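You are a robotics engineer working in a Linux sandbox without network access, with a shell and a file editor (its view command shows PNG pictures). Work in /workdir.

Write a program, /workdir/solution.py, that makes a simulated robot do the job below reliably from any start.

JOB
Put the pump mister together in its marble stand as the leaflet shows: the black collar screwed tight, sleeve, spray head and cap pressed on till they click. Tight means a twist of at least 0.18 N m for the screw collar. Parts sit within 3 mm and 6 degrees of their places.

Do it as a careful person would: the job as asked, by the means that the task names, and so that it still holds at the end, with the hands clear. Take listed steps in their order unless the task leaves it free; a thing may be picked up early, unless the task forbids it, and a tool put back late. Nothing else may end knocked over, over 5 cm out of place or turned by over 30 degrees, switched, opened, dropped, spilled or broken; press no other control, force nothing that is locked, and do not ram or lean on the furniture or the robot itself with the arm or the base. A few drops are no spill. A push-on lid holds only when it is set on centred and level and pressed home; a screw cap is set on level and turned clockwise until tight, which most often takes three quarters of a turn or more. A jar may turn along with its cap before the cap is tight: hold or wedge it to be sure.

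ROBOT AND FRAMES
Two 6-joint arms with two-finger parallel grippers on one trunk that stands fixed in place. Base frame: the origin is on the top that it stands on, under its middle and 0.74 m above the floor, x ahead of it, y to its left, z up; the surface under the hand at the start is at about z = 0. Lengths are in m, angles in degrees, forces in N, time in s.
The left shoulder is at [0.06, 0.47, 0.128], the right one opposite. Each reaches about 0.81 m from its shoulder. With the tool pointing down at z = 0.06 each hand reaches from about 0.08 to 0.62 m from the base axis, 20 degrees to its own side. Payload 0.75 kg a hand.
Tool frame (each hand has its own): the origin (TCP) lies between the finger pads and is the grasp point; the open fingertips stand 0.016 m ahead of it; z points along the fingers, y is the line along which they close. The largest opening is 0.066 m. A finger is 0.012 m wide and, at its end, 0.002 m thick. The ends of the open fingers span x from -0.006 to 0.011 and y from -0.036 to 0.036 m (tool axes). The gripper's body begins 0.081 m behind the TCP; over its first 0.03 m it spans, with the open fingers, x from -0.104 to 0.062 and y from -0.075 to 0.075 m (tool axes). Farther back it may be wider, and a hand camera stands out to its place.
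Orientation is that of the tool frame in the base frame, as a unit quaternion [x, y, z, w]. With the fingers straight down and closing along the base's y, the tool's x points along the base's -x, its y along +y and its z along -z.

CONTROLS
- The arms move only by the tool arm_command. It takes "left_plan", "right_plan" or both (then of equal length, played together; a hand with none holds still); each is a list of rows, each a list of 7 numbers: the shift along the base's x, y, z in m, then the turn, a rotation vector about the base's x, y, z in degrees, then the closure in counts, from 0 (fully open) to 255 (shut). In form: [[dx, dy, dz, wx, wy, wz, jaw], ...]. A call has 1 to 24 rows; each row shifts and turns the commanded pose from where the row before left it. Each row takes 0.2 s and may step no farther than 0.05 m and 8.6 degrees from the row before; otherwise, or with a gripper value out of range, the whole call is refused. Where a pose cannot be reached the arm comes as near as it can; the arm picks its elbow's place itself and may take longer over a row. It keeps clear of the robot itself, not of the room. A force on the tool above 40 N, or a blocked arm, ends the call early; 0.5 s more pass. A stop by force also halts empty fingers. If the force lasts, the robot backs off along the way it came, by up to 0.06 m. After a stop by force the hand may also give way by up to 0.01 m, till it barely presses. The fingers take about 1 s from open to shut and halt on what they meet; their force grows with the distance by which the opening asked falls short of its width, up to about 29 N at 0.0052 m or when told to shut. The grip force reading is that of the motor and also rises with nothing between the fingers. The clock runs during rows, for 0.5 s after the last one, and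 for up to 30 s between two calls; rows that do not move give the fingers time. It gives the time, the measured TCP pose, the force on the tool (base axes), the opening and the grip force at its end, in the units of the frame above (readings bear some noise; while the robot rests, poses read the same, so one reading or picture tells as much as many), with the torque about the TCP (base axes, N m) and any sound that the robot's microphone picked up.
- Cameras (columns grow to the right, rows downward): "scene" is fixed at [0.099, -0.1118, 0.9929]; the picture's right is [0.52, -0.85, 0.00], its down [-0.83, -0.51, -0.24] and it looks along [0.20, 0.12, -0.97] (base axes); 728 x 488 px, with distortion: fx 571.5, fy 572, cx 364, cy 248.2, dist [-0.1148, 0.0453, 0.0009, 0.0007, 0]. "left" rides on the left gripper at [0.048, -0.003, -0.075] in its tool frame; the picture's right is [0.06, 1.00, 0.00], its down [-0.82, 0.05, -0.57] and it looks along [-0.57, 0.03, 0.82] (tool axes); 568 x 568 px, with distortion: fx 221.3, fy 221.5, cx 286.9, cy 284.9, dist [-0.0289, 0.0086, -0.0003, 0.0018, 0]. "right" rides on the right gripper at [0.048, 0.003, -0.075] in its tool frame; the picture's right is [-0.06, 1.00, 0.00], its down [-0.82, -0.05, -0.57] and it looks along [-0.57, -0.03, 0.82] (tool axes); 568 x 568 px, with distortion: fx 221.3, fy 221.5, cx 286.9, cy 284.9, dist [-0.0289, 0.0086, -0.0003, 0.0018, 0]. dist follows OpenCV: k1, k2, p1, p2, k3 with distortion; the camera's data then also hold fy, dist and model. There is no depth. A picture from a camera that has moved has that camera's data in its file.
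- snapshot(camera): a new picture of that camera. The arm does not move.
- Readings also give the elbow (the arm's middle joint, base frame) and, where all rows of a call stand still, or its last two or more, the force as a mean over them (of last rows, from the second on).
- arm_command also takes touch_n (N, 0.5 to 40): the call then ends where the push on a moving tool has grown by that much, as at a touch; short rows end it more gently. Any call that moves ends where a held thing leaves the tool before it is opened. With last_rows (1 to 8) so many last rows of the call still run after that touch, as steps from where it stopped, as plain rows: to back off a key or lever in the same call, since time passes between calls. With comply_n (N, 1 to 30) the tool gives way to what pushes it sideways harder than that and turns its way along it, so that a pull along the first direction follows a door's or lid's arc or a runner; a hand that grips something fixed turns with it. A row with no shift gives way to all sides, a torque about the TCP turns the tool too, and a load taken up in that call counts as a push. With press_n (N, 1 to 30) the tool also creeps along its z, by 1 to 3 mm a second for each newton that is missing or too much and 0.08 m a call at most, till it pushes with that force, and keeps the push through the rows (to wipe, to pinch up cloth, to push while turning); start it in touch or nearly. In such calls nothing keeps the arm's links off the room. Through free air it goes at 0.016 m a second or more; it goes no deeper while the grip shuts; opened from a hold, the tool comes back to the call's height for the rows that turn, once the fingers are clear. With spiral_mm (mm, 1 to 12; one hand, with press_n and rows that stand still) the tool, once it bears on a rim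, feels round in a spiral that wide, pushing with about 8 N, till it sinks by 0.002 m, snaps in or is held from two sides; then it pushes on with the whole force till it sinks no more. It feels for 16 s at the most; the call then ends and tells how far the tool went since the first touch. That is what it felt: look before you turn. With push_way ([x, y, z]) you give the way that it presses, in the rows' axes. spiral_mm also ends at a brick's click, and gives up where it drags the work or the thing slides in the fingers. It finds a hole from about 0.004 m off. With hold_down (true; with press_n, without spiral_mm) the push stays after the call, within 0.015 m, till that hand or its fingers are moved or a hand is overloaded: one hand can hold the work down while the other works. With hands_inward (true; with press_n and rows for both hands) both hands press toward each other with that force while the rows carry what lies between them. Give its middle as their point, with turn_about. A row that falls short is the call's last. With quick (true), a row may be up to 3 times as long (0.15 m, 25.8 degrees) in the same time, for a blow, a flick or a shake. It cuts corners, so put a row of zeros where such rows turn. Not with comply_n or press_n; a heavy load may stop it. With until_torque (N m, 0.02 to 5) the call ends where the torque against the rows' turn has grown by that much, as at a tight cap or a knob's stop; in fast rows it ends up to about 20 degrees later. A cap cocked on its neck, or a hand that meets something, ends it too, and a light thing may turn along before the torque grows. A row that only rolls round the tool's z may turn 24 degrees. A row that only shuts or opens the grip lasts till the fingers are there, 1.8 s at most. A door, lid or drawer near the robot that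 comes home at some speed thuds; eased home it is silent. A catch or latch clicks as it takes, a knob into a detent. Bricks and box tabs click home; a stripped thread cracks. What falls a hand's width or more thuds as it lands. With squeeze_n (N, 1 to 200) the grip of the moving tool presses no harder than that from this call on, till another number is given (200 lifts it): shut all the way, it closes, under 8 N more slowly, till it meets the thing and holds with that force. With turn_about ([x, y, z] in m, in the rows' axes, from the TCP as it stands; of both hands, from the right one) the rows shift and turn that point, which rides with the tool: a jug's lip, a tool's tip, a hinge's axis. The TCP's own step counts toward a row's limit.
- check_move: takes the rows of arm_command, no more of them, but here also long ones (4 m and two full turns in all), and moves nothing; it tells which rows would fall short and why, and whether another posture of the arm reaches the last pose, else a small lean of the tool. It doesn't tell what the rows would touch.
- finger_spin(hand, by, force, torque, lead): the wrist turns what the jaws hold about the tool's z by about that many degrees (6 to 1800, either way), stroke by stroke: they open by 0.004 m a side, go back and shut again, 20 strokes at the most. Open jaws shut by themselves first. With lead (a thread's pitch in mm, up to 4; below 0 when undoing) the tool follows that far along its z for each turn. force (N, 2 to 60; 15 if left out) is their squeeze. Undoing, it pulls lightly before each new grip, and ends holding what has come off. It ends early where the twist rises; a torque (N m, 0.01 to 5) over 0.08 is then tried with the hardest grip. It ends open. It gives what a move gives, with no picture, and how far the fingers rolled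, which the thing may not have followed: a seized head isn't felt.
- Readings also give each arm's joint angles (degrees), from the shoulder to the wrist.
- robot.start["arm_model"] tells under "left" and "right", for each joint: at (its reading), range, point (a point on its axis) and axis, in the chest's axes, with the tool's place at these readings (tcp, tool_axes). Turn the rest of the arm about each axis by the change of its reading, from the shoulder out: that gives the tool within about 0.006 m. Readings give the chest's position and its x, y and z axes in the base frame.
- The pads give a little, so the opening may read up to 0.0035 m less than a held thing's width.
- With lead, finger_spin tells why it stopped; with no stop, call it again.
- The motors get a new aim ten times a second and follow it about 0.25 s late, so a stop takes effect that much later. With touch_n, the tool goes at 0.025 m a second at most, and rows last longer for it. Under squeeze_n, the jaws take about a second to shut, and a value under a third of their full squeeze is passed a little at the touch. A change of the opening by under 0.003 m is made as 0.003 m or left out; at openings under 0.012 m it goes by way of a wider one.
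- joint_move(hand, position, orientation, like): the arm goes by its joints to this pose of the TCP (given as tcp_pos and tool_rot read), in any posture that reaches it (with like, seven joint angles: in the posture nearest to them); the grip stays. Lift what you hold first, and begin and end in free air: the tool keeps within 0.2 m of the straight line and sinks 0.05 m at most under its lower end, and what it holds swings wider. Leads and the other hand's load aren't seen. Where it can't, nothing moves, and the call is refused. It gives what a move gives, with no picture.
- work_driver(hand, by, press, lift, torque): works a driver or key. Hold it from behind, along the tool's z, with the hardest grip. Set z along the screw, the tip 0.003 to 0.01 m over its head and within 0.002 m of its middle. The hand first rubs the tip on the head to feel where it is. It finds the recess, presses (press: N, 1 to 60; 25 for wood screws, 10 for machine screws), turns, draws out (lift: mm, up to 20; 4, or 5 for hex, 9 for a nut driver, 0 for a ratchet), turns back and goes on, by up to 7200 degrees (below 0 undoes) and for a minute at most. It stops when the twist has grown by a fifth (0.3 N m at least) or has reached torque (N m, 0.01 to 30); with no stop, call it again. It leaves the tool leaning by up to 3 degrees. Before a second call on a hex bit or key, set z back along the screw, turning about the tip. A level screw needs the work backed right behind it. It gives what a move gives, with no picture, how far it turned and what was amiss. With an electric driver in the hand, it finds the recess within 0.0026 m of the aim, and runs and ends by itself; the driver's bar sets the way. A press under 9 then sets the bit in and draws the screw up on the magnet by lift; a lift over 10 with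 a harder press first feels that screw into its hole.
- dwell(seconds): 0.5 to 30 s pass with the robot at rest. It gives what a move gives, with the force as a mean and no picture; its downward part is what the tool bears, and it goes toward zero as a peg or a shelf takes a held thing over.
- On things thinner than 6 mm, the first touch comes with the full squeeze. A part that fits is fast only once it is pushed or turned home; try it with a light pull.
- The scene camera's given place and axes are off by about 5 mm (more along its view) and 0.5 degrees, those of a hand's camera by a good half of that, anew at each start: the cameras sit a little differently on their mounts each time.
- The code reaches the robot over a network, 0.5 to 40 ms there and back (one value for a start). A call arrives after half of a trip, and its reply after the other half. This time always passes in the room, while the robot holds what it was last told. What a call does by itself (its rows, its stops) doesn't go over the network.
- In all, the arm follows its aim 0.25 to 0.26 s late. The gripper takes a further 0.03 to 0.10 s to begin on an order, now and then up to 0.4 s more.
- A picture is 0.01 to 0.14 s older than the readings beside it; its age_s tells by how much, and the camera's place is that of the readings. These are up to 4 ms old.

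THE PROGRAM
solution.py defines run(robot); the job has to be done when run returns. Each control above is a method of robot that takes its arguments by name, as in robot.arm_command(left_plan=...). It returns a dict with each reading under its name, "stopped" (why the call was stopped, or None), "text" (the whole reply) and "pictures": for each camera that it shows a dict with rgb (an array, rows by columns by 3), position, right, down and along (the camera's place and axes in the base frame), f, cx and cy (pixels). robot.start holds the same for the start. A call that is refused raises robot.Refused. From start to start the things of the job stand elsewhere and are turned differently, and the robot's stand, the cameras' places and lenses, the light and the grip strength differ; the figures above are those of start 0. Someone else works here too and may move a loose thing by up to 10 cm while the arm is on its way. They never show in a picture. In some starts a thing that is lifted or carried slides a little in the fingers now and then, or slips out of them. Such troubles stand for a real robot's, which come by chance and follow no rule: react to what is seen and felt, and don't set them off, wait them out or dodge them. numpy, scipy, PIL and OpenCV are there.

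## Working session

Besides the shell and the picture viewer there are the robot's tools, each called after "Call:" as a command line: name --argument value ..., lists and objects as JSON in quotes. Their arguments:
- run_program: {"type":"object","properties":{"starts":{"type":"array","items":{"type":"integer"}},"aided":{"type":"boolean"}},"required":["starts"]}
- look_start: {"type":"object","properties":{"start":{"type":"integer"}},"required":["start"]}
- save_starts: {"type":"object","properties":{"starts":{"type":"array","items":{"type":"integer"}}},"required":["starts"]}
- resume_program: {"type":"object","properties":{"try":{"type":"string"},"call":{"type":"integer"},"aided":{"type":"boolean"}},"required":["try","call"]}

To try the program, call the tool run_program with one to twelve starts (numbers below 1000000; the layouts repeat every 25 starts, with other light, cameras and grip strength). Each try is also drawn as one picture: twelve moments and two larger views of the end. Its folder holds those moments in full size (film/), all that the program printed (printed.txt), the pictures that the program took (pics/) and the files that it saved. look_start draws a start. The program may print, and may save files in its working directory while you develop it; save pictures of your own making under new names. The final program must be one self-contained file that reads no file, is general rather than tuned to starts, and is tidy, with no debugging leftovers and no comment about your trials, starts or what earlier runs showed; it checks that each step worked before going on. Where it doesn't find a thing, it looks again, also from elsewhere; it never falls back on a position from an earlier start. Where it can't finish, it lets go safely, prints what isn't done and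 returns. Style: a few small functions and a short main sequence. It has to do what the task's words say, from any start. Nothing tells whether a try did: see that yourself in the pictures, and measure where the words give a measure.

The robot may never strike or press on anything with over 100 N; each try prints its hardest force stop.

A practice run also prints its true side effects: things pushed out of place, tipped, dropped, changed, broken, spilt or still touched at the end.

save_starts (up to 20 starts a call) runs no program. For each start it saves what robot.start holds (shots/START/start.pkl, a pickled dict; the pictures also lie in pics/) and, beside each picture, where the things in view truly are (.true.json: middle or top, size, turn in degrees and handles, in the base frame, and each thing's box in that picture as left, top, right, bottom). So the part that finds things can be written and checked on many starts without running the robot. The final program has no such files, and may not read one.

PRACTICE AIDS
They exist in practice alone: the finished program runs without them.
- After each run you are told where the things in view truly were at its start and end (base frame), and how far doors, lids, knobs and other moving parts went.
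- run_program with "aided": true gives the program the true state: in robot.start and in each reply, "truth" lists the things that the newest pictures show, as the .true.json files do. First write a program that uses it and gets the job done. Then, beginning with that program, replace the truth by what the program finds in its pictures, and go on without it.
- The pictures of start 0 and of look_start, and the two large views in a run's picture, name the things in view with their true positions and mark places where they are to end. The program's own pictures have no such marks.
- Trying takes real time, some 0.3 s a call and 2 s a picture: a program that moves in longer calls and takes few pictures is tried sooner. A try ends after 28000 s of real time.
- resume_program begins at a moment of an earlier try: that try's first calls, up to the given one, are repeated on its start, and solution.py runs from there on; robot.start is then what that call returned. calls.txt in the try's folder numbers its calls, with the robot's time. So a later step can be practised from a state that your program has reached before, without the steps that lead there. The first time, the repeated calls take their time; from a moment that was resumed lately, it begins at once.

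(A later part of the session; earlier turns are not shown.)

View /workdir/v/a.png

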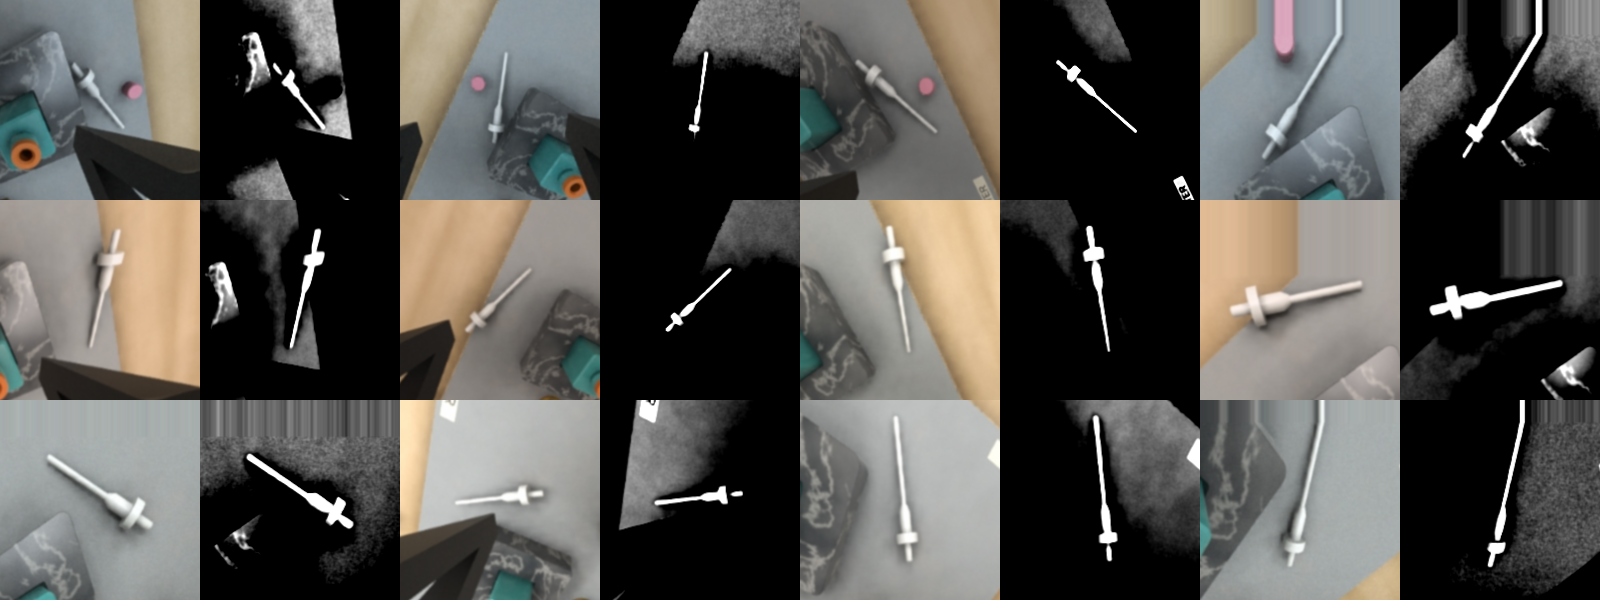

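```bash
cd /workdir; wc -l src/*.py; cat src/a_base.py src/b_arm.py
```

```text
   80 src/a_base.py
  190 src/b_arm.py
  108 src/c_view.py
  241 src/d_cell.py
   56 src/e_shape.py
  285 src/f_parts.py
  156 src/g_plan.py
  198 src/h_work.py
 1314 total
"""Puts the pump mister together in its marble stand.

The arms' readings are several degrees off, so the program first calibrates both arms
and all cameras against the work board. Each part is then found by its colour, measured
by its edges, picked up, measured again in the hand, set in its place and checked.
Lengths are in metres and angles in radians unless a name says otherwise.
"""
from dataclasses import dataclass

import cv2
import numpy as np
from numpy.linalg import inv, norm
from scipy.ndimage import gaussian_filter, gaussian_filter1d
from scipy.spatial import KDTree
from scipy.spatial.transform import Rotation

MM = 0.001
DEG = np.pi / 180
X, Y, Z = np.eye(3)


class Trouble(Exception):
    """A step did not work; the text says why."""


# ---------------------------------------------------------------- poses (4 x 4)

def pose(rotation, position=(0, 0, 0)):
    result = np.zeros(np.broadcast_shapes(np.shape(rotation)[:-2], np.shape(position)[:-1]) + (4, 4))
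    result[..., :3, :3], result[..., :3, 3], result[..., 3, 3] = rotation, position, 1
    return result


def shift(position):
    return pose(np.eye(3), position)


def turn(axis, angle):
    """Rotation about an axis through the origin; an array of angles gives a stack."""
    angle = np.asarray(angle, float)
    vectors = angle.reshape(-1, 1) * axis
    return pose(Rotation.from_rotvec(vectors).as_matrix().reshape(angle.shape + (3, 3)))


def nudge(twist):
    """Pose for a small shift and rotation vector."""
    return pose(Rotation.from_rotvec(twist[3:]).as_matrix(), twist[:3])


def difference(goal, start):
    """Shift and rotation vector, in base axes, that lead from one pose to another."""
    rotation = Rotation.from_matrix(goal[:3, :3] @ start[:3, :3].T)
    return np.r_[goal[:3, 3] - start[:3, 3], rotation.as_rotvec()]


def adjoint(frame):
    """Turns a twist in the frame's own axes into a twist about the base origin."""
    rotation, result = frame[:3, :3], np.zeros((6, 6))
    result[:3, :3] = result[3:, 3:] = rotation
    result[:3, 3:] = np.cross(frame[:3, 3], rotation.T).T
    return result


def carry(frame, points):
    """Points given in a frame, or in each of a stack of frames, as seen from outside it."""
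    origin = frame[:3, 3] if frame.ndim == 2 else frame[:, None, :3, 3]
    return points @ np.swapaxes(frame[..., :3, :3], -1, -2) + origin


def unit(vectors):
    return vectors / (norm(vectors, axis=-1, keepdims=True) + 1e-12)


def heading(vector):
    return np.arctan2(vector[1], vector[0])


def leaning(position, azimuth, tilt, roll=0.0):
    """Tool pose that points down, leans toward an azimuth and is rolled about itself."""
    return shift(position) @ turn(Z, azimuth) @ turn(Y, np.pi - tilt) @ turn(Z, roll)


# ---------------------------------------------------------------- arms

JOINT_LOW = np.array([-150, -70, 24, -110, 14, -168]) * DEG
JOINT_HIGH = np.array([150, 66, 165, 110, 120, 168]) * DEG
JOINT_FRICTION = np.array([0.1, 0.64, 0.48, 0.15, 0.16, 0.17]) * DEG
JOINT_SAG = np.array([0, -2.0, -1.3, -3.5, -3.5, 0]) * DEG   # per metre of lever
MAX_GAP = 0.066
TOUCH = 8.0         # upward force, N, beyond what the joints' friction feigns


def jaw_for(gap):
    return round(float(np.interp(gap, (0, 0.0099, 0.05, MAX_GAP), (255, 220, 60, 0))))


class Arm:
    """One arm: its kinematics, its calibration and its friction-aware motion."""

    def __init__(self, robot, side):
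        self.robot, self.side = robot, side
        model = robot.start["arm_model"][side]
        shoulder, elbow, wrist = np.array(model["point"])[[1, 3, 5]]
        upper = elbow - shoulder
        self.shoulder = shoulder + robot.start["chest position"]
        self.links = norm(upper), norm(wrist - elbow), norm(model["tcp"] - wrist)
        self.crank = np.arccos(upper[2] / norm(upper)) - model["at"][1] * DEG
        self.error = np.zeros(18)           # joint zeros, base place, camera mount
        self.jaw = self.slip = 0
        self.load = self.hold = None        # the part in the hand and its pose in the tool frame
        self.clicked = False
        self.read(robot.start)
        self.mount = inv(self.chain(self.q)[0]) @ camera_pose(robot.start["pictures"][side])
        self.command = self.q + self.sag(self.q)    # best estimate of the motors' aim

    def chain(self, q):
        """Nominal tool pose and the joints' twists for these joint angles."""
        upper, fore, hand = self.links
        crank = upper * np.array([np.sin(self.crank), 0, np.cos(self.crank)])
        frame, twists = shift(self.shoulder), []
        for axis, angle, link in zip((Z, Y, Y, Z, Y, Z), q,
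                                     (0 * Z, crank, fore * Z, 0 * Z, 0 * Z, hand * Z)):
            twists.append(adjoint(frame)[:, 3:] @ axis)
            frame = frame @ turn(axis, angle) @ shift(link)
        return frame, np.array(twists).T

    def unchain(self, tool):
        """Joint angles for nominal tool poses; out of reach, the arm comes out straight."""
        upper, fore, hand = self.links
        x, y, z = np.moveaxis(tool[..., :3, 3] - hand * tool[..., :3, 2] - self.shoulder, -1, 0)
        span, slope = np.sqrt(x * x + y * y + z * z), np.arctan2(np.hypot(x, y), z)
        rise = np.arccos(np.clip((upper ** 2 + span ** 2 - fore ** 2) / (2 * upper * span), -1, 1))
        fall = np.arccos(np.clip((fore ** 2 + span ** 2 - upper ** 2) / (2 * fore * span), -1, 1))
        waist, lift = np.arctan2(y, x), slope - rise - self.crank
        m = turn(Y, -slope - fall) @ turn(Z, -waist) @ tool
        return np.stack([waist, lift, slope + fall - lift, np.arctan2(m[..., 1, 2], m[..., 0, 2]),
                         np.arccos(np.clip(m[..., 2, 2], -1, 1)),
                         np.arctan2(m[..., 2, 1], -m[..., 2, 0])], -1)

    def base(self):
        return shift(self.shoulder) @ nudge(self.error[6:12]) @ shift(-self.shoulder)

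    def tool(self, q=None):
        """True tool pose, now or at the given joint readings."""
        return self.base() @ self.chain((self.q if q is None else q) + self.error[:6])[0]

    def joints(self, tool):
        """Joint readings at which the tool truly has this pose."""
        return self.unchain(inv(self.base()) @ tool) - self.error[:6]

    def slack(self, tools):
        """How far the joints stay inside their working range; negative if out of reach."""
        q = self.joints(tools)
        return np.minimum(q - JOINT_LOW, JOINT_HIGH - q).min(-1)

    def jacobian(self, q, point=None):
        tool, twists = self.chain(q)
        return adjoint(shift(-(tool[:3, 3] if point is None else point))) @ twists

    def sag(self, q):
        """Extra command that the hand's weight calls for."""
        middle = carry(self.chain(q)[0], np.array([-0.02, 0, -0.1]))
        return -JOINT_SAG * self.jacobian(q, middle)[2]

    def read(self, reply):
        self.reply = reply
        rotation = Rotation.from_quat(reply[self.side + "_tool_rot"]).as_matrix()
        self.q = self.unchain(pose(rotation, reply[self.side + "_tcp_pos"]))
        self.gap = reply[self.side + "_finger_gap"]
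        self.push, self.twist = reply[self.side + "_ft_force"][2], reply[self.side + "_ft_torque"][2]
        self.clicked |= "snap" in reply.get("heard", "")
        if self.load:
            self.load.pose = self.tool() @ self.hold

    def rows(self, command, pace):
        """Rows that take the commanded pose along a straight line to a new command."""
        start, end = self.chain(self.command)[0], self.chain(command)[0]
        line = end[:3, 3] - start[:3, 3]
        swing = np.abs(command - self.command).sum()
        count = int(max(norm(line) / pace, swing / (pace / 0.045 * 14 * DEG))) + 1
        while True:
            path = [self.chain(q)[0] for q in np.linspace(self.command, command, count + 1)]
            turns = [difference(b, a)[3:] / DEG for a, b in zip(path, path[1:])]
            if max(map(norm, turns)) < 8.4:
                self.command = command
                return [[*line / count, *w, self.jaw] for w in turns]
            count += 1

    def play(self, rows, **options):
        """Play rows; returns False if a stop that the options ask for ends them early."""
        for first in range(0, len(rows), 24):
            plan = np.array(rows[first:first + 24], float).tolist()
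            self.read(self.robot.arm_command(**{self.side + "_plan": plan}, **options))
            stop = self.reply["stopped"]
            if stop:
                self.command = self.q + self.sag(self.q)
            if self.load and self.gap < 0.4 * self.load.width:
                lost, self.load = self.load, None
                raise Trouble(f"the {lost.name} slipped out of the fingers")
            if stop and not options:
                raise Trouble(f"the {self.side} arm was {stop}")
            if stop:
                return False
        return True

    def rest(self, count=1):
        return [[0, 0, 0, 0, 0, 0, self.jaw]] * count

    def lead(self, q, start):
        """The command that brings the joints from one reading to another."""
        return q + self.sag(q) + JOINT_FRICTION * np.clip((q - start) / (0.04 * DEG), -1, 1)

    def learn(self, before):
        """Update the estimate of the command from where the joints came to rest in free air."""
        free = self.q + self.sag(self.q)
        possible = np.clip(self.command, free - 1.3 * JOINT_FRICTION, free + 1.3 * JOINT_FRICTION)
        moved = np.abs(self.q - before) > 0.15 * DEG
        self.command = possible + 0.6 * moved * (self.lead(self.q, before) - possible)
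        self.slip = self.command[0] - self.q[0]

    def move(self, *tools, pace=0.045, settle=2):
        """Move through true tool poses in free air."""
        rows, q = [], self.q
        for tool in tools:
            before, q = q, self.joints(tool)
            rows += self.rows(self.lead(q, before), pace)
        self.play(rows + self.rest(settle))
        self.learn(before)

    def step_down(self, tool, point, drop):
        """One step down that steers a point of the hand over its place at this tool pose."""
        miss = difference(tool @ shift(point), self.tool() @ shift(point))
        miss = np.r_[0.7 * np.clip(miss[:2], -3 * MM, 3 * MM), -drop, 0.4 * miss[3:]]
        step = np.linalg.solve(self.jacobian(self.q, carry(self.chain(self.q)[0], point)), miss)
        if abs(step[0]) > 0.015 * DEG:      # take up the play of the waist's friction
            step[0] += np.sign(step[0]) * max(JOINT_FRICTION[0] - np.sign(step[0]) * self.slip, 0)
        before = self.q[0]
        self.play(self.rows(self.command + step, 0.004) + self.rest())
        self.slip = np.clip(self.slip + step[0] - self.q[0] + before, -JOINT_FRICTION[0], JOINT_FRICTION[0])

    def sink(self, tool, point, height, stride=10 * MM):
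        """Come down step by step to a height over a tool pose; returns False at a touch."""
        for _ in range(50):
            level = carry(self.tool(), point)[2]
            way = level - carry(tool, point)[2] - height
            if way < 0.6 * MM:
                return True
            drop = np.clip(0.5 * way, min(way, 2 * MM), stride)
            self.step_down(tool, point, drop)
            if self.push > TOUCH and level - carry(self.tool(), point)[2] < drop / 2:
                break
        return False

    def relax(self):
        """End a push: the stop at the first change of force sets the aim back to the tool."""
        rise = np.linalg.solve(self.jacobian(self.q), np.r_[8 * MM * Z, 0, 0, 0])
        self.play(self.rows(self.command + rise, 2 * MM), touch_n=1)

    def rise(self, height):
        """Go straight up."""
        start = self.tool()
        self.move(*(shift(Z * h) @ start for h in np.linspace(0, height, 6)[1:]), pace=0.012)

    def roll(self, angle, **options):
        return self.play(self.rows(self.command + np.r_[0, 0, 0, 0, 0, angle], 0.045), **options)

    def grip(self, gap):
        """Open or shut the fingers to this gap and wait for them."""
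        self.jaw = jaw_for(gap)
        self.play(self.rest(3))
```

```bash
cd /workdir; cat src/c_view.py src/d_cell.py
```

```text
# ---------------------------------------------------------------- pictures

def camera_pose(picture):
    axes = np.c_[picture["right"], picture["down"], picture["along"]]
    return pose(Rotation.from_matrix(axes).as_matrix(), picture["position"])


class View:
    """One picture, the pose of the camera that took it and where both hands were."""

    def __init__(self, picture, arm=None, arms=()):
        self.arm, self.given = arm, camera_pose(picture)
        self.focal = np.array([picture["f"], picture.get("fy", picture["f"])])
        self.centre = np.array([picture["cx"], picture["cy"]])
        self.lens = np.array(picture.get("dist", np.zeros(5)), float)
        self.rgb = cv2.GaussianBlur(picture["rgb"].astype(np.float32), (0, 0), 0.7)
        self.light = self.rgb.mean(2)
        self.warmth = (self.rgb[..., 0] - self.rgb[..., 2]) / (self.light + 25)
        self.size = np.array(self.light.shape[::-1])
        self.grey = np.full(3, np.median(self.light))   # the board's colour in this picture
        self.hidden = np.zeros(self.light.shape, np.uint8)
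        self.hands = {each: (each.q, each.gap) for each in arms}
        self.sightings = []
        self.place(self.given)
        if arm:
            self.hands[arm] = arm.unchain(self.given @ inv(arm.mount)), arm.gap

    def place(self, camera):
        self.camera, self.eye = camera, camera[:3, 3]

    def project(self, points):
        """Pixels of base-frame points; points far outside the view land at (-1000, -1000)."""
        local = (points - self.eye) @ self.camera[:3, :3]
        ahead = local[..., 2] > 0.35 * norm(local, axis=-1)
        x, y = np.moveaxis(local[..., :2] / np.where(ahead, local[..., 2], 1)[..., None], -1, 0)
        k1, k2, p1, p2, k3 = self.lens
        r2 = x * x + y * y
        radial = 1 + r2 * (k1 + r2 * (k2 + r2 * k3))
        flat = np.stack([x * radial + 2 * p1 * x * y + p2 * (r2 + 2 * x * x),
                         y * radial + 2 * p2 * x * y + p1 * (r2 + 2 * y * y)], -1)
        return np.where(ahead[..., None], flat * self.focal + self.centre, -1000.0)

    def inside(self, pixels, margin=4):
        return ((pixels >= margin) & (pixels < self.size - margin - 1)).all(-1)

    def sees(self, pixels):
        """Which pixels lie in the picture and not on a gripper."""
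        spots = np.clip(pixels.round().astype(int), 0, self.size - 1)
        return self.inside(pixels) & (self.hidden[spots[..., 1], spots[..., 0]] == 0)

    def tint(self, rgb):
        """Redness, yellowness and brightness of colours, each zero for the board's grey."""
        red, green, blue = np.moveaxis(np.log(rgb / self.grey + 0.03), -1, 0)
        return red - green, green - blue, (red + green + blue) / 3

    def across(self, points, outward, along):
        """Pixels of edge points, and unit steps across the edge toward its outer side."""
        pixels = self.project(points)
        tangent = unit(self.project(points + 1e-5 * along) - pixels)
        normal = np.c_[tangent[:, 1], -tangent[:, 0]]
        side = ((self.project(points + 1e-5 * outward) - pixels) * normal).sum(1)
        return pixels, normal * np.where(side < 0, -1, 1)[:, None]

    def leverage(self, points, normals):
        """How far edge points move across their edge for a twist about the base origin."""
        pixels = self.project(points)
        slope = np.stack([((self.project(points + 1e-5 * axis) - pixels) * normals).sum(1)
                          for axis in (X, Y, Z)], 1) / 1e-5
        return np.c_[slope, np.cross(points, slope)]


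def sample(image, pixels):
    grid = pixels.astype(np.float32)
    return cv2.remap(image, grid[..., 0], grid[..., 1], cv2.INTER_LINEAR,
                     borderMode=cv2.BORDER_REPLICATE)


def profiles(image, pixels, normals, reach):
    """Offsets along each normal, the image's slope there, and its values before and behind."""
    offsets = np.arange(-reach - 3, reach + 3.01, 0.5)
    line = pixels[:, None] + normals[:, None] * offsets[:, None]
    aside = normals[:, None, ::-1] * (1.0, -1.0)
    values = sum(sample(image, line + k * aside) for k in (-1, 0, 1)) / 3
    slope = 2 * gaussian_filter1d(values, 1.3, axis=1, order=1)
    return offsets[5:-5], slope[:, 5:-5], values[:, 1:-9], values[:, 9:-1]


def peaks(offsets, strength, favour=1.0):
    """Place and worth of each row's best peak; near and favoured ones are preferred."""
    middle, worth = strength[:, 1:-1], (strength * favour)[:, 1:-1]
    worth = worth * ((middle >= strength[:, :-2]) & (middle >= strength[:, 2:]))
    near = np.exp(-0.6 * (offsets[1:-1] / offsets[-1]) ** 2)
    rows, best = np.arange(len(strength)), np.argmax(worth * near, 1)
    low, top, high = (strength[rows, best + k] for k in range(3))
    fine = np.clip(0.5 * (low - high) / np.minimum(low - 2 * top + high, -1e-9), -1, 1)
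    return offsets[best + 1] + 0.5 * fine, worth[rows, best]


def robust_step(design, miss, prior, offset, reach, trust=1.0):
    """Least-squares step that ignores stray edges, and the weight that each edge got."""
    step = np.zeros(design.shape[1])
    for scale in np.geomspace(max(reach / 2, 0.8), max(reach / 8, 0.8), 6):
        weight = 1 / (1 + ((miss - design @ step) / scale) ** 2) ** 2
        weighted = design.T * weight * trust / (1.5 * scale) ** 2
        step = np.linalg.solve(weighted @ design + prior, weighted @ miss - prior @ offset)
    return step, weight


# ---------------------------------------------------------------- the work cell

BOARD_SIZE = np.array([0.289, 0.459, 0.012])
STAND_SIZE = np.array([0.12, 0.12, 0.036])
POCKET_SIZE = np.array([0.045, 0.045, 0.036])
# Outline of a finger's tip in the tool frame, with y counted from the pad outward.
FINGERTIP = np.array([[15.2, 17.1, -18.5], [8.5, 0.2, 16.9],
                      [-1.6, 0.0, 16.3], [-21.3, 5.5, -36.9]]) * MM
FINGER_ROOT = np.array([[16.1, 35.9, -30.4], [25, 6.9, -45], [13, 52, -42],
                        [21.5, 6.3, -60.8], [-20, 8.2, -71], [-5, 36, -71]]) * MM
ARM_DOUBT = np.r_[np.array([1.5, 1, 1, 4, 2, 4]) * DEG, [5 * MM] * 3, [0.6 * DEG] * 3,
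                  [3 * MM] * 3, [0.3 * DEG] * 3]
SCENE_DOUBT = np.r_[[6 * MM] * 3, [0.6 * DEG] * 3]
PLACE_DOUBT = np.array([20 * MM, 20 * MM, 4 * DEG])
PLANAR = [0, 1, 5]


def rim_of_box(size, count, corner):
    """Points on the top edges of a box that stands on the origin, with outward normals."""
    outward = np.repeat([X, Y, -X, -Y], count, 0)
    along = np.cross(Z, outward)
    spread = np.tile(np.linspace(-1, 1, count), 4)[:, None]
    return outward * size / 2 + along * (size / 2 - corner) * spread + Z * size, outward, along


def finger_edges(gap):
    """Points on the outline of both fingertips, with outward normals and directions."""
    points, outward, along = [], [], []
    for side in (-1, 1):
        corners = (FINGERTIP + Y * gap / 2) * (1, side, 1)
        for k, share, out in ((0, np.linspace(0, 0.85, 10), X), (1, np.linspace(0.2, 0.8, 4), -side * Y),
                              (2, np.linspace(0.06, 1, 14), -side * Y)):
            way = corners[k + 1] - corners[k]
            points += list(corners[k] + share[:, None] * way)
            outward += [out] * len(share)
            along += [unit(way)] * len(share)
    return np.array(points), np.array(outward), np.array(along)


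class Cell:
    """The robot, the board and the stand, all calibrated against each other."""

    def __init__(self, robot):
        self.robot = robot
        self.arms = self.left, self.right = Arm(robot, "left"), Arm(robot, "right")
        self.error = np.zeros(48)           # both arms, scene camera, board, stand
        self.left.error, self.right.error = self.error[:18], self.error[18:36]
        self.doubt = np.r_[ARM_DOUBT, ARM_DOUBT, SCENE_DOUBT, PLACE_DOUBT, PLACE_DOUBT]
        self.guess = {}                     # first estimates of the board's and stand's poses
        self.tours, self.known = 0, False   # surveys made, and whether the last one still holds
        self.parts = make_parts()
        self.pump = self.parts[2]
        self.stand, self.holder = Part("stand", STAND, black), Part("holder", HOLDER)

    def other(self, arm):
        return self.right if arm is self.left else self.left

    def obstacles(self, skip=None):
        return [thing for thing in (self.stand, self.holder, *self.parts)
                if thing is not skip and thing.pose is not None]

    def todo(self):
        return [part for part in self.parts if not part.done]

    def work(self):
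        """What has been put together so far."""
        return [part for part in self.parts if part.done] or [self.stand]

    def fixture(self, name):
        """Pose of the middle of the underside of the board or the stand."""
        twist = np.zeros(6)
        twist[PLANAR] = self.error[42:45] if name == "board" else self.error[45:48]
        return self.guess[name] @ nudge(twist)

    def look(self, arm=None):
        """A new view from a hand's camera, or from the scene camera."""
        name = arm.side if arm else "scene"
        view = View(self.robot.snapshot(camera=name)["pictures"][name], arm, self.arms)
        self.aim(view)
        self.cover(view)
        if self.guess:
            self.balance(view)
        return view

    def aim(self, view):
        """Give a view its true camera pose; returns that pose's slope along the errors."""
        slope, arm = np.zeros((6, 48)), view.arm
        if not arm:
            view.place(view.given @ nudge(self.error[36:42]))
            slope[:, 36:42] = adjoint(view.camera)
            return slope
        nominal, twists = arm.chain(view.hands[arm][0] + arm.error[:6])
        view.tool = arm.base() @ nominal
        view.place(view.tool @ arm.mount @ nudge(arm.error[12:]))
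        first = 0 if arm is self.left else 18
        slope[:, first:first + 18] = np.c_[twists, adjoint(shift(arm.shoulder)), adjoint(view.camera)]
        return slope

    def cover(self, view):
        """Mark the pixels of a view that show a finger or the camera's own gripper."""
        mask = np.zeros_like(view.hidden)
        mask[int(0.83 * len(mask)):] = bool(view.arm)
        for arm, (q, gap) in view.hands.items():
            for side in (-1, 1):
                corners = (np.r_[FINGERTIP, FINGER_ROOT] + Y * gap / 2) * (1, side, 1)
                pixels = view.project(carry(arm.tool(q), corners)).round().astype(np.int32)
                pixels = pixels[pixels[:, 0] != -1000]
                if len(pixels):
                    cv2.fillConvexPoly(mask, cv2.convexHull(pixels), 1)
        view.hidden = cv2.dilate(mask, np.ones((5, 5)))

    def balance(self, view):
        """Take a view's white balance and exposure from the bare board."""
        spots = (np.mgrid[-9:10, -9:10, 20:21].T.reshape(-1, 3) / 20) * BOARD_SIZE
        pixels = view.project(carry(self.fixture("board"), spots[norm(spots, axis=1) > 0.1]))
        seen = view.sees(pixels)
        if seen.sum() > 12:
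            view.grey = np.median(sample(view.rgb, pixels[None])[0, seen], 0)

    def frame(self, name, view):
        return view.tool if name == "fingers" else self.fixture(name)

    def sight(self, view, name, reach):
        """Find the edges of the board, the stand or the fingers near where they should be."""
        frame = self.frame(name, view)
        if name == "fingers":
            model, image, least = finger_edges(view.hands[view.arm][1]), view.light, 4
        elif name == "board":
            model, image, least = rim_of_box(BOARD_SIZE, 50, 15 * MM), view.warmth, 0.03
        else:
            model, image, least = rim_of_box(STAND_SIZE, 20, 12 * MM), view.light, 2.5
        points, outward, along = carry(frame, model[0]), *(m @ frame[:3, :3].T for m in model[1:])
        pixels, normals = view.across(points, outward, along)
        offset, strength = peaks(*profiles(image, pixels, normals, reach)[:2])
        found = pixels + normals * offset[:, None]
        good = (view.inside if name == "fingers" else view.sees)(found) & (strength > least)
        if name == "stand":
            good &= ((view.eye - points) * outward).sum(1) < -2 * MM
        view.sightings.append((name, model[0][good], found[good], normals[good]))

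    def equations(self, view):
        """Slopes along the errors, and misses in pixels, of all that a view has sighted."""
        slope = self.aim(view)
        for name, local, found, normals in view.sightings:
            frame, motion = self.frame(name, view), -slope
            if name == "fingers":
                motion[:, np.arange(48) % 18 < 12] = 0
            else:
                first = 42 if name == "board" else 45
                motion[:, first:first + 3] = adjoint(frame)[:, PLANAR]
            points = carry(frame, local)
            yield (view.leverage(points, normals) @ motion,
                   ((found - view.project(points)) * normals).sum(1))

    def calibrate(self, views, reaches, names=("board", "stand", "fingers")):
        """Fit all errors to the views, searching for their edges ever more closely."""
        for reach in reaches:
            for view in views:
                self.aim(view)
                self.cover(view)
                view.sightings = []
                for name in names:
                    if name != "fingers" or view.arm:
                        self.sight(view, name, reach)
            design, miss = map(np.concatenate, zip(*(
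                pair for view in views for pair in self.equations(view))))
            self.error += robust_step(design, miss, np.diag(self.doubt ** -2), self.error, reach)[0]
        for view in views:
            self.aim(view)
            self.balance(view)


def from_above(views, grid, feature):
    """A picture feature averaged over the views at these points; zero where none sees them."""
    total, count = np.zeros((2,) + grid.shape[:-1])
    for view in views:
        pixels = view.project(grid)
        seen = view.sees(pixels)
        values = sample(feature(view), pixels)
        low, high = np.percentile(values[seen], (3, 60)) if seen.any() else (0, 1)
        total += seen * (np.clip((values - low) / (high - low + 1e-6), 0, 1) - 0.5)
        count += seen
    return total / np.maximum(count, 1)


def search_rectangle(views, size, middle, span, yaws, feature):
    """Rough pose of a rectangle inside which a picture feature is lower than around it."""
    steps = np.arange(-125, 126) * 4 * MM
    offsets = steps[:, None, None] * X + steps[:, None] * Y
    image, best = from_above(views, middle + Z * size + offsets, feature), (-np.inf,)
    for yaw in yaws:
        local = offsets @ turn(Z, yaw)[:3, :3]
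        outside = (np.abs(local) - size / 2)[..., :2].max(-1)
        outer, inner = np.abs(outside - 0.01) < 0.01, np.abs(outside + 0.03) < 0.03
        score = cv2.filter2D(image, -1, outer / outer.sum() - inner / inner.sum())
        score[(np.abs(local) > span)[..., :2].any(-1)] = -np.inf
        spot = np.unravel_index(score.argmax(), score.shape)
        if score[spot] > best[0]:
            best = score[spot], shift(middle + offsets[spot]) @ turn(Z, yaw)
    return best[1]


# Viewpoints of the right hand (x, y, z, lean and roll in degrees); the left's mirror them.
SURVEY = ((0.20, -0.30, 0.22, 0, 0), (0.36, -0.27, 0.20, 0, -50), (0.43, -0.14, 0.21, 12, -110),
          (0.34, -0.10, 0.19, 0, -30), (0.32, -0.02, 0.19, 35, 0), (0.33, -0.08, 0.20, 0, 65),
          (0.22, -0.03, 0.21, 10, 110), (0.17, -0.13, 0.21, 0, 25))
FARTHER = ((0.12, -0.42, 0.22, 0, 0), (0.42, -0.40, 0.21, 0, 0), (0.46, -0.27, 0.21, 12, 60))
PARKED = (0.17, -0.33, 0.23, 0, 0)


def viewpoint(arm, x, y, z, lean, roll):
    side = 1 if arm.side == "right" else -1
    position = np.array([x, y * side, z])
    return leaning(position, heading(position - arm.shoulder), lean * DEG, roll * side * DEG)


def survey(cell):
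    """Look at the board from many sides, others on each tour, and calibrate; returns the views."""
    views, spots = [], np.array(FARTHER + SURVEY if cell.tours else SURVEY)
    spots[:, 4] += 25 * np.sin(2.4 * cell.tours)
    cell.tours += 1
    cell.left.move(viewpoint(cell.left, *PARKED), settle=0)
    for arm in (cell.right, cell.left):
        for spot in spots:
            arm.move(viewpoint(arm, *spot))
            views.append(cell.look(arm))
        arm.move(viewpoint(arm, *PARKED), settle=0)
    views.append(cell.look())
    board = search_rectangle(views, BOARD_SIZE, 0.35 * X, 0.2, np.arange(-90, 90, 3) * DEG,
                             lambda view: view.warmth)
    cell.guess["board"], cell.error[42:] = board, 0
    cell.calibrate(views, (30, 30, 20, 12, 8, 4), ("board", "fingers"))
    stand = cell.fixture("board") @ shift(Z * BOARD_SIZE)
    for size, span in ((STAND_SIZE, (BOARD_SIZE - STAND_SIZE) / 2), (POCKET_SIZE, 0.04)):
        stand = search_rectangle(views, size, stand[:3, 3], span, [heading(stand[:3, 0])],
                                 lambda view: view.light)
    cell.guess["stand"] = stand
    cell.calibrate(views, (8, 4, 3, 3))
    return views[:-1]
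```

```bash
cd /workdir; cat src/e_shape.py src/f_parts.py
```

```text
# ---------------------------------------------------------------- shapes and their edges

def section(height, width, corner=None, count=48):
    """Points round a circle, or round a square with rounded corners, and their normals."""
    outward = turn(Z, (np.arange(count) + 0.5) * 2 * np.pi / count)[:, :3, 0]
    corner = width if corner is None else corner
    points = (width - corner) * np.clip(2.2 * outward, -1, 1) + corner * outward + height * Z
    return points, outward


class Shape:
    """A solid of stacked sections, each given as height, half width and corner radius in mm."""

    def __init__(self, outline, holes=()):
        self.outline = np.array([(*row, row[1])[:3] for row in outline]) * MM
        self.height, self.radius = np.ptp(self.outline[:, 0]), self.outline[:, 1].max()
        self.square = bool((self.outline[:, 1] > self.outline[:, 2]).any())
        self.middle = Z * self.outline[[0, -1], 0].mean()
        rings = [section(*row) for row in self.outline] + [section(*np.array(row) * MM) for row in holes]
        self.points, self.outward = map(np.concatenate, zip(*rings))
        self.along = np.concatenate([unit(np.roll(p, -1, 0) - np.roll(p, 1, 0)) for p, _ in rings])
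        self.hole = np.arange(len(self.points)) >= 48 * len(outline)
        walls = [section(*row) for low, high in zip(self.outline, self.outline[1:])
                 if abs(high[1] - low[1]) < (high[0] - low[0]) / 4
                 for row in np.linspace(low, high, int((high[0] - low[0]) / (1.5 * MM)))[1:-1]]
        self.walls = np.array(walls).swapaxes(0, 1)

    def distance(self, points):
        """Roughly how far points in the shape's own frame lie outside it."""
        heights, z = self.outline[:, 0], points[..., 2]
        width, corner = (np.interp(z, heights, self.outline[:, k]) for k in (1, 2))
        beyond = np.maximum(np.abs(points[..., :2]) - (width - corner)[..., None], 0)
        return np.maximum(norm(beyond, axis=-1) - corner, np.maximum(heights[0] - z, z - heights[-1]))

    def crosses(self, starts, rays):
        """Which rays, in the shape's own frame, pass through it ahead of their start."""
        size = norm([self.height / 2, 1.42 * self.radius])
        closest = ((self.middle - starts) * rays).sum(1)
        lengths = np.maximum(closest[:, None] + np.linspace(-size, size, 40), 1.5 * MM)
        return (self.distance(starts[:, None] + lengths[..., None] * rays[:, None]) < -0.15 * MM).any(1)

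    def edges(self, eye):
        """Rims and sides seen from a point: places, normals, directions, and which are outline."""
        points, outward = self.walls
        rays = points - eye
        bearing = np.arctan2(np.cross(-eye, rays)[..., 2], rays[..., :2] @ -eye[:2])
        pick = np.tile(np.arange(len(points)), 2), np.r_[bearing.argmin(1), bearing.argmax(1)]
        points, outward = np.r_[self.points, points[pick]], np.r_[self.outward, outward[pick]]
        along = np.r_[self.along, np.tile(Z, (len(pick[0]), 1))]
        hole = np.r_[self.hole, np.zeros(len(pick[0]), bool)]
        rays = unit(eye - points)
        seen = ~self.crosses(points, rays)
        outline = ~self.crosses(points + 0.8 * MM * outward - 0.1 * rays, rays) & ~hole
        return points[seen], outward[seen], along[seen], outline[seen], hole[seen]


# ---------------------------------------------------------------- the parts

def ramp(value, low, high):
    return np.clip((value - low) / (high - low), 0, 1)


def teal(red, yellow, light):
    return ramp(0.55 * yellow - red, 0.05, 0.2)


def orange(red, yellow, light):
    return ramp(red, 0.3, 0.45) * ramp(yellow, 0.2, 0.35)


def gold(red, yellow, light):
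    return ramp(yellow - 1.5 * red, 0.03, 0.12) * ramp(yellow, 0.25, 0.35)


def pink(red, yellow, light):
    return ramp(red - yellow, 0.12, 0.28) * ramp(yellow, 0.3, 0.2)


def black(red, yellow, light):
    return ramp(light, -0.35, -0.65) * ramp(np.hypot(red, yellow), 0.35, 0.2)


def white(red, yellow, light):
    return ramp(light, 0.1, 0.26) * ramp(np.hypot(red, yellow), 0.2, 0.1)


@dataclass(eq=False)
class Part:
    name: str
    shape: Shape
    colour: object = None
    grip: float = 0             # height on the part at which the pads hold it, mm
    bite: float = 0             # how far the fingertips reach past that point, mm
    seat: float = 0             # height of its foot over the stand's foot when in place, mm
    entry: float = 0            # how far above its seat it begins to pass the work, mm
    inside: float = 0           # how far above its seat it is past all that it can catch on, mm
    fastening: str = ""         # "screw" or "snap"
    sway: float = 0.7           # how far it may turn between the pads, degrees
    pose: np.ndarray = None     # of the middle of its foot; None while it is not known
    done: bool = False

    @property
    def centre(self):
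        return carry(self.pose, self.shape.middle)

    @property
    def width(self):
        return 2 * np.interp(self.grip * MM, *self.shape.outline.T[:2])


def make_parts():
    """The mister's parts in the leaflet's order."""
    return [
        Part("bottle", Shape([(0, 21.9, 4.5), (70.3, 21.9, 4.5), (72, 20.4, 3), (74.5, 10.9), (87, 10.9)], [(87, 8.4)]),
             teal, grip=54, bite=12, seat=13, entry=23, inside=6),
        Part("neck bush", Shape([(0, 6.5), (9, 7.5), (9, 11.3), (16, 11.3)], [(14.8, 5)]),
             orange, grip=13, bite=3.5, seat=91, entry=9, inside=4.5),
        Part("pump", Shape([(0, 1.9), (58, 1.9), (63, 4.6), (81.5, 4.6), (81.5, 10), (88.5, 10),
                            (88.5, 2.7), (104, 2.7)]),
             white, grip=98.5, bite=6, seat=27, entry=80, inside=8, sway=3),
        Part("collar", Shape([(0, 14.3), (30, 14.3)], [(0, 12), (30, 4.1)]),
             black, grip=21, bite=9, seat=87.5, entry=43.5, inside=13, fastening="screw"),
        Part("sleeve", Shape([(0, 19.9), (4, 19.9), (4, 16.2), (36, 16.2)], [(0, 15), (36, 8.75)]),
             gold, grip=18, bite=10, seat=85, entry=46, inside=12, fastening="snap"),
        Part("spray head", Shape([(0, 7.2), (16, 7.2)], [(0.4, 3.3)]),
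             pink, grip=11, bite=3.5, seat=122.3, entry=8.7, inside=6.5, fastening="snap"),
        Part("cap", Shape([(0, 20), (56.6, 20)], [(0, 17)]),
             white, grip=34, bite=12, seat=89, entry=49.5, inside=12, fastening="snap"),
    ]


STAND = Shape([(0, 60, 8), (36, 60, 8)], [(35.5, 23, 1)])
# The holder and what it leaves to be seen of the pump, both measured from the pump's foot.
HOLDER = Shape([(-6, 15, 2), (80, 15, 2)])
PUMP_TOP = Shape([(81.5, 10), (88.5, 10), (88.5, 2.7), (104, 2.7)])


# ---------------------------------------------------------------- measuring by edges

# How far a fit may shift (mm) and turn (degrees) a thing along and about its pivot's axes.
ANYWHERE = np.array([8, 8, 8, 10, 10, 10])
RESTING = np.array([4, 4, 0.2, 0.2, 0.2, 5])
ON_WORK = np.array([0.5, 0.5, 4, 0.3, 0.3, 0.3])
SHIFTED = np.array([1.5, 1.5, 0.2, 0.01, 0.01, 0.01])


def match_edges(cell, part, view, reach):
    """For each visible edge: slopes along a twist, miss in pixels, weight, clearness, outline or not."""
    local, outward, along, outline, hole = part.shape.edges(carry(inv(part.pose), view.eye))
    points, rotation = carry(part.pose, local), part.pose[:3, :3]
    pixels, normals = view.across(points, outward @ rotation.T, along @ rotation.T)
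    seen = view.sees(pixels) & ~blocked(cell, points, view.eye, part) & (outline | (reach < 5))
    if not seen.any():
        return np.zeros((0, 6)), *np.zeros((4, 0))
    offsets, slope, inner, outer = profiles(view.rgb, pixels[seen], normals[seen], reach)
    own, beyond = part.colour(*view.tint(inner)), part.colour(*view.tint(outer))
    favour = np.where(outline[seen, None], own * (1 - 0.7 * beyond), np.maximum(own, beyond))
    favour = np.where(hole[seen, None], beyond * (slope.sum(-1) > 0), favour)
    miss, worth = peaks(offsets, norm(slope, axis=-1) / view.grey.mean(), favour + 0.12)
    weight = np.minimum(0.12 / norm(points[seen] - view.eye, axis=1) * part.shape.radius / 0.015, 1)
    return view.leverage(points[seen], normals[seen]), miss, weight, ramp(worth, 0.004, 0.02), outline[seen]


def blocked(cell, points, eye, part=None):
    """Which points lie behind some other thing as seen from the eye."""
    result = np.zeros(len(points), bool)
    for other in cell.obstacles(part):
        frame = inv(other.pose)
        starts = carry(frame, points)
        result |= other.shape.crosses(starts, unit(carry(frame, eye) - starts))
    return result


def fit(cell, parts, views, reaches, doubt=ANYWHERE, pivot=None):
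    """Move parts as one till their edges match the views.

    Returns the share of the edges that were found, and the evidence for this pose.
    """
    pivot = shift(parts[-1].centre) if pivot is None else pivot
    firsts = [part.pose for part in parts]
    # Blur makes things look fatter or thinner, so each view's outline may be off as a whole.
    prior = np.diag(np.r_[doubt * np.repeat([MM, DEG], 3), np.full(len(views), 0.6)] ** -2)
    twist = np.zeros(len(prior))
    for reach in reaches:
        edges = [match_edges(cell, part, view, reach) for view in views for part in parts]
        which = np.repeat(np.arange(len(edges)) // len(parts), [len(each[1]) for each in edges])
        design, miss, weight, clear, outline = map(np.concatenate, zip(*edges))
        design = np.c_[design @ adjoint(pivot), np.eye(len(views))[which] * outline[:, None]]
        step, _ = robust_step(design, miss, prior, twist, reach, weight * clear)
        twist[:6] += step[:6]
        for part, first in zip(parts, firsts):
            part.pose = pivot @ nudge(twist[:6]) @ inv(pivot) @ first
    found = weight @ (clear * ramp(np.abs(miss - design @ step), 1.3, 0.7))
    return found / (weight.sum() + 3), found - 0.5 * weight.sum()


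# ---------------------------------------------------------------- finding

def blobs(cell, part, views, count=4):
    """Places at which the views agree on a patch of the part's colour and size."""
    grid = np.mgrid[0.02:0.6:0.005, -0.5:0.42:0.005, 0.008:0.17:0.011].transpose(3, 1, 2, 0)
    total, seeing = np.zeros((2,) + grid.shape[:-1])
    for view in views:
        pixels = view.project(grid)
        own = part.colour(*view.tint(view.rgb)).astype(np.float32)
        seen = view.sees(pixels)
        total += seen * sample(own, pixels.reshape(-1, *pixels.shape[2:])).reshape(seen.shape)
        seeing += seen
    vote, size = total / (seeing + 0.5), part.shape.radius / 0.005
    score = (gaussian_filter(vote, (0, size / 3, size / 3))
             - gaussian_filter(vote, (0, 1.5 * size, 1.5 * size)))
    behind = carry(inv(cell.fixture("board")), grid)[..., 0] > BOARD_SIZE[0] / 2 + 5 * MM
    barred = behind | (clearance(cell, grid, part) < 3 * MM)
    vote[barred] = score[barred] = 0
    span = 0.6 * max(part.shape.height, 2 * part.shape.radius)
    for _ in range(count):
        best = np.unravel_index(score.argmax(), score.shape)
        if score[best] < 0.1:
            break
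        spot, mass = grid[best], np.maximum(vote - 0.7 * vote[best], 0)
        for _ in range(3):
            near = norm(grid - spot, axis=-1) < span
            spot = np.average(grid[near], 0, mass[near] + 1e-9)
        yield spot
        score[norm((grid - grid[best])[..., :2], axis=-1) < span + 0.02] = 0


def rest_poses(cell, part, spot):
    """The ways in which a part may stand or lie at a spot."""
    shape, floor = part.shape, floor_under(cell, spot)
    if spot[2] > floor + shape.height + 0.03:       # it has come to rest on the work
        floor = spot[2] - shape.height / 2
    standing = shift([*spot[:2], floor + shape.height / 2])
    lying = shift([*spot[:2], floor + shape.radius])
    if shape is PUMP_TOP:
        return [shift(spot - Z * height * MM) for height in (84, 90)]
    poses = [standing @ turn(Z, yaw) @ turn(X, flip) @ shift(-shape.middle)
             for yaw in np.arange(4 if shape.square else 1) * np.pi / 8 for flip in (0, np.pi)]
    middle = Z * 80 * MM if part.name == "pump" else shape.middle
    return poses + [lying @ turn(Z, yaw) @ turn(Y, np.pi / 2) @ shift(-middle)
                    for yaw in np.arange(12) * np.pi / 6]


def floor_under(cell, spot):
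    """Height of the table, the board or the stand under a point."""
    floor = 0
    for name, size in (("board", BOARD_SIZE), ("stand", STAND_SIZE)):
        if (np.abs(carry(inv(cell.fixture(name)), spot)[:2]) < size[:2] / 2).all():
            floor += size[2]
    return floor


def nearest_views(cell, part, views, spot, count):
    """The views that show a spot best."""
    probes = spot + part.shape.radius * np.r_[np.eye(3), -np.eye(3)[:2], [0 * Z]]
    def worth(view):
        clear = view.sees(view.project(probes)) & ~blocked(cell, probes, view.eye, part)
        return clear.mean() ** 2 / norm(view.eye - spot)
    return sorted(views, key=worth)[-count:]


def choose_pose(cell, part, views, poses, *freedom):
    """Fit each of these poses; returns share, evidence and pose of the most convincing."""
    for reaches in ((10, 6, 3), (5, 3, 2, 2)):
        trials = [(0, -np.inf, None)]
        for part.pose in poses:
            share, evidence = fit(cell, [part], views, reaches, *freedom)
            if freedom or clearance(cell, carry(part.pose, part.shape.points), part).min() > -6 * MM:
                trials.append((share, evidence, part.pose))
        trials.sort(key=lambda trial: -trial[1])
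        poses = [trial[2] for trial in trials[:-1][:3]]
    part.pose = trials[0][2]
    return trials[0]


def search(cell, part, views):
    """Look for a part in these views; its pose stays None if it isn't there."""
    best = 0.5, 0, None
    for spot in blobs(cell, part, views):
        near = nearest_views(cell, part, views, spot, 4)
        best = max(best, choose_pose(cell, part, near, rest_poses(cell, part, spot)),
                   key=lambda trial: trial[0])
        if best[0] > 0.7:
            break
    part.pose = None if best[2] is None else settled(cell, part, best[2])
    return best


def settled(cell, part, at):
    """A measured pose, set exactly upright or level on its support if it nearly is."""
    shape, centre = part.shape, carry(at, part.shape.middle)
    tilt, azimuth = np.arccos(np.clip(at[2, 2], -1, 1)), heading(at[:3, 2])
    spin = heading((turn(Y, -tilt) @ turn(Z, -azimuth) @ at)[:3, 0]) if shape.square else 0
    quarters, floor = round(tilt / (np.pi / 2)), floor_under(cell, centre)
    resting = floor + (shape.radius if quarters == 1 else shape.height / 2)
    if abs(tilt - quarters * np.pi / 2) < (4 if quarters == 1 else 10) * DEG:
        tilt = quarters * np.pi / 2
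        if abs(centre[2] - resting) < 3 * MM:
            centre[2] = resting
    return shift(centre) @ turn(Z, azimuth) @ turn(Y, tilt) @ turn(Z, spin) @ shift(-shape.middle)


def place_of(cell, part):
    return cell.fixture("stand") @ shift(Z * part.seat * MM)


def over_seat(cell, part):
    """How far a part is above its seat, in mm; infinite unless it is in line with it."""
    offset = carry(inv(place_of(cell, part)), part.pose[:3, 3]) / MM
    return offset[2] if norm(offset[:2]) < 9 and part.pose[2, 2] > 0.98 else np.inf


def seen_on_work(cell, part, views):
    """Whether the views show a part at or just above its seat; it is given the pose that fits."""
    poses = [shift(Z * height * MM) @ place_of(cell, part) for height in (0, 0.6 * part.inside)]
    return choose_pose(cell, part, views, poses, ON_WORK)[0] > 0.5


def find_parts(cell):
    """Survey the table and find all that is still loose, where it was last or elsewhere."""
    views = survey(cell)
    cell.stand.pose, cell.known = cell.fixture("stand"), True
    for part in cell.parts:
        if part.done:
            part.pose = place_of(cell, part)
        elif part.pose is not None:
            near = nearest_views(cell, part, views, carry(part.pose, Z * part.grip * MM), 4)
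            if fit(cell, [part], near, (6, 4, 2, 2), RESTING)[0] < 0.6:
                part.pose = None
    if cell.holder.pose is None:
        top = Part("pump", PUMP_TOP, white)
        search(cell, top, views)
        if top.pose is not None:
            cell.holder.pose = cell.pump.pose = shift(top.pose[:3, 3])
    for part in cell.todo():
        if part.pose is None:
            near = nearest_views(cell, part, views, place_of(cell, part)[:3, 3], 4)
            if not (part is cell.todo()[0] and seen_on_work(cell, part, near)):
                search(cell, part, views)
```

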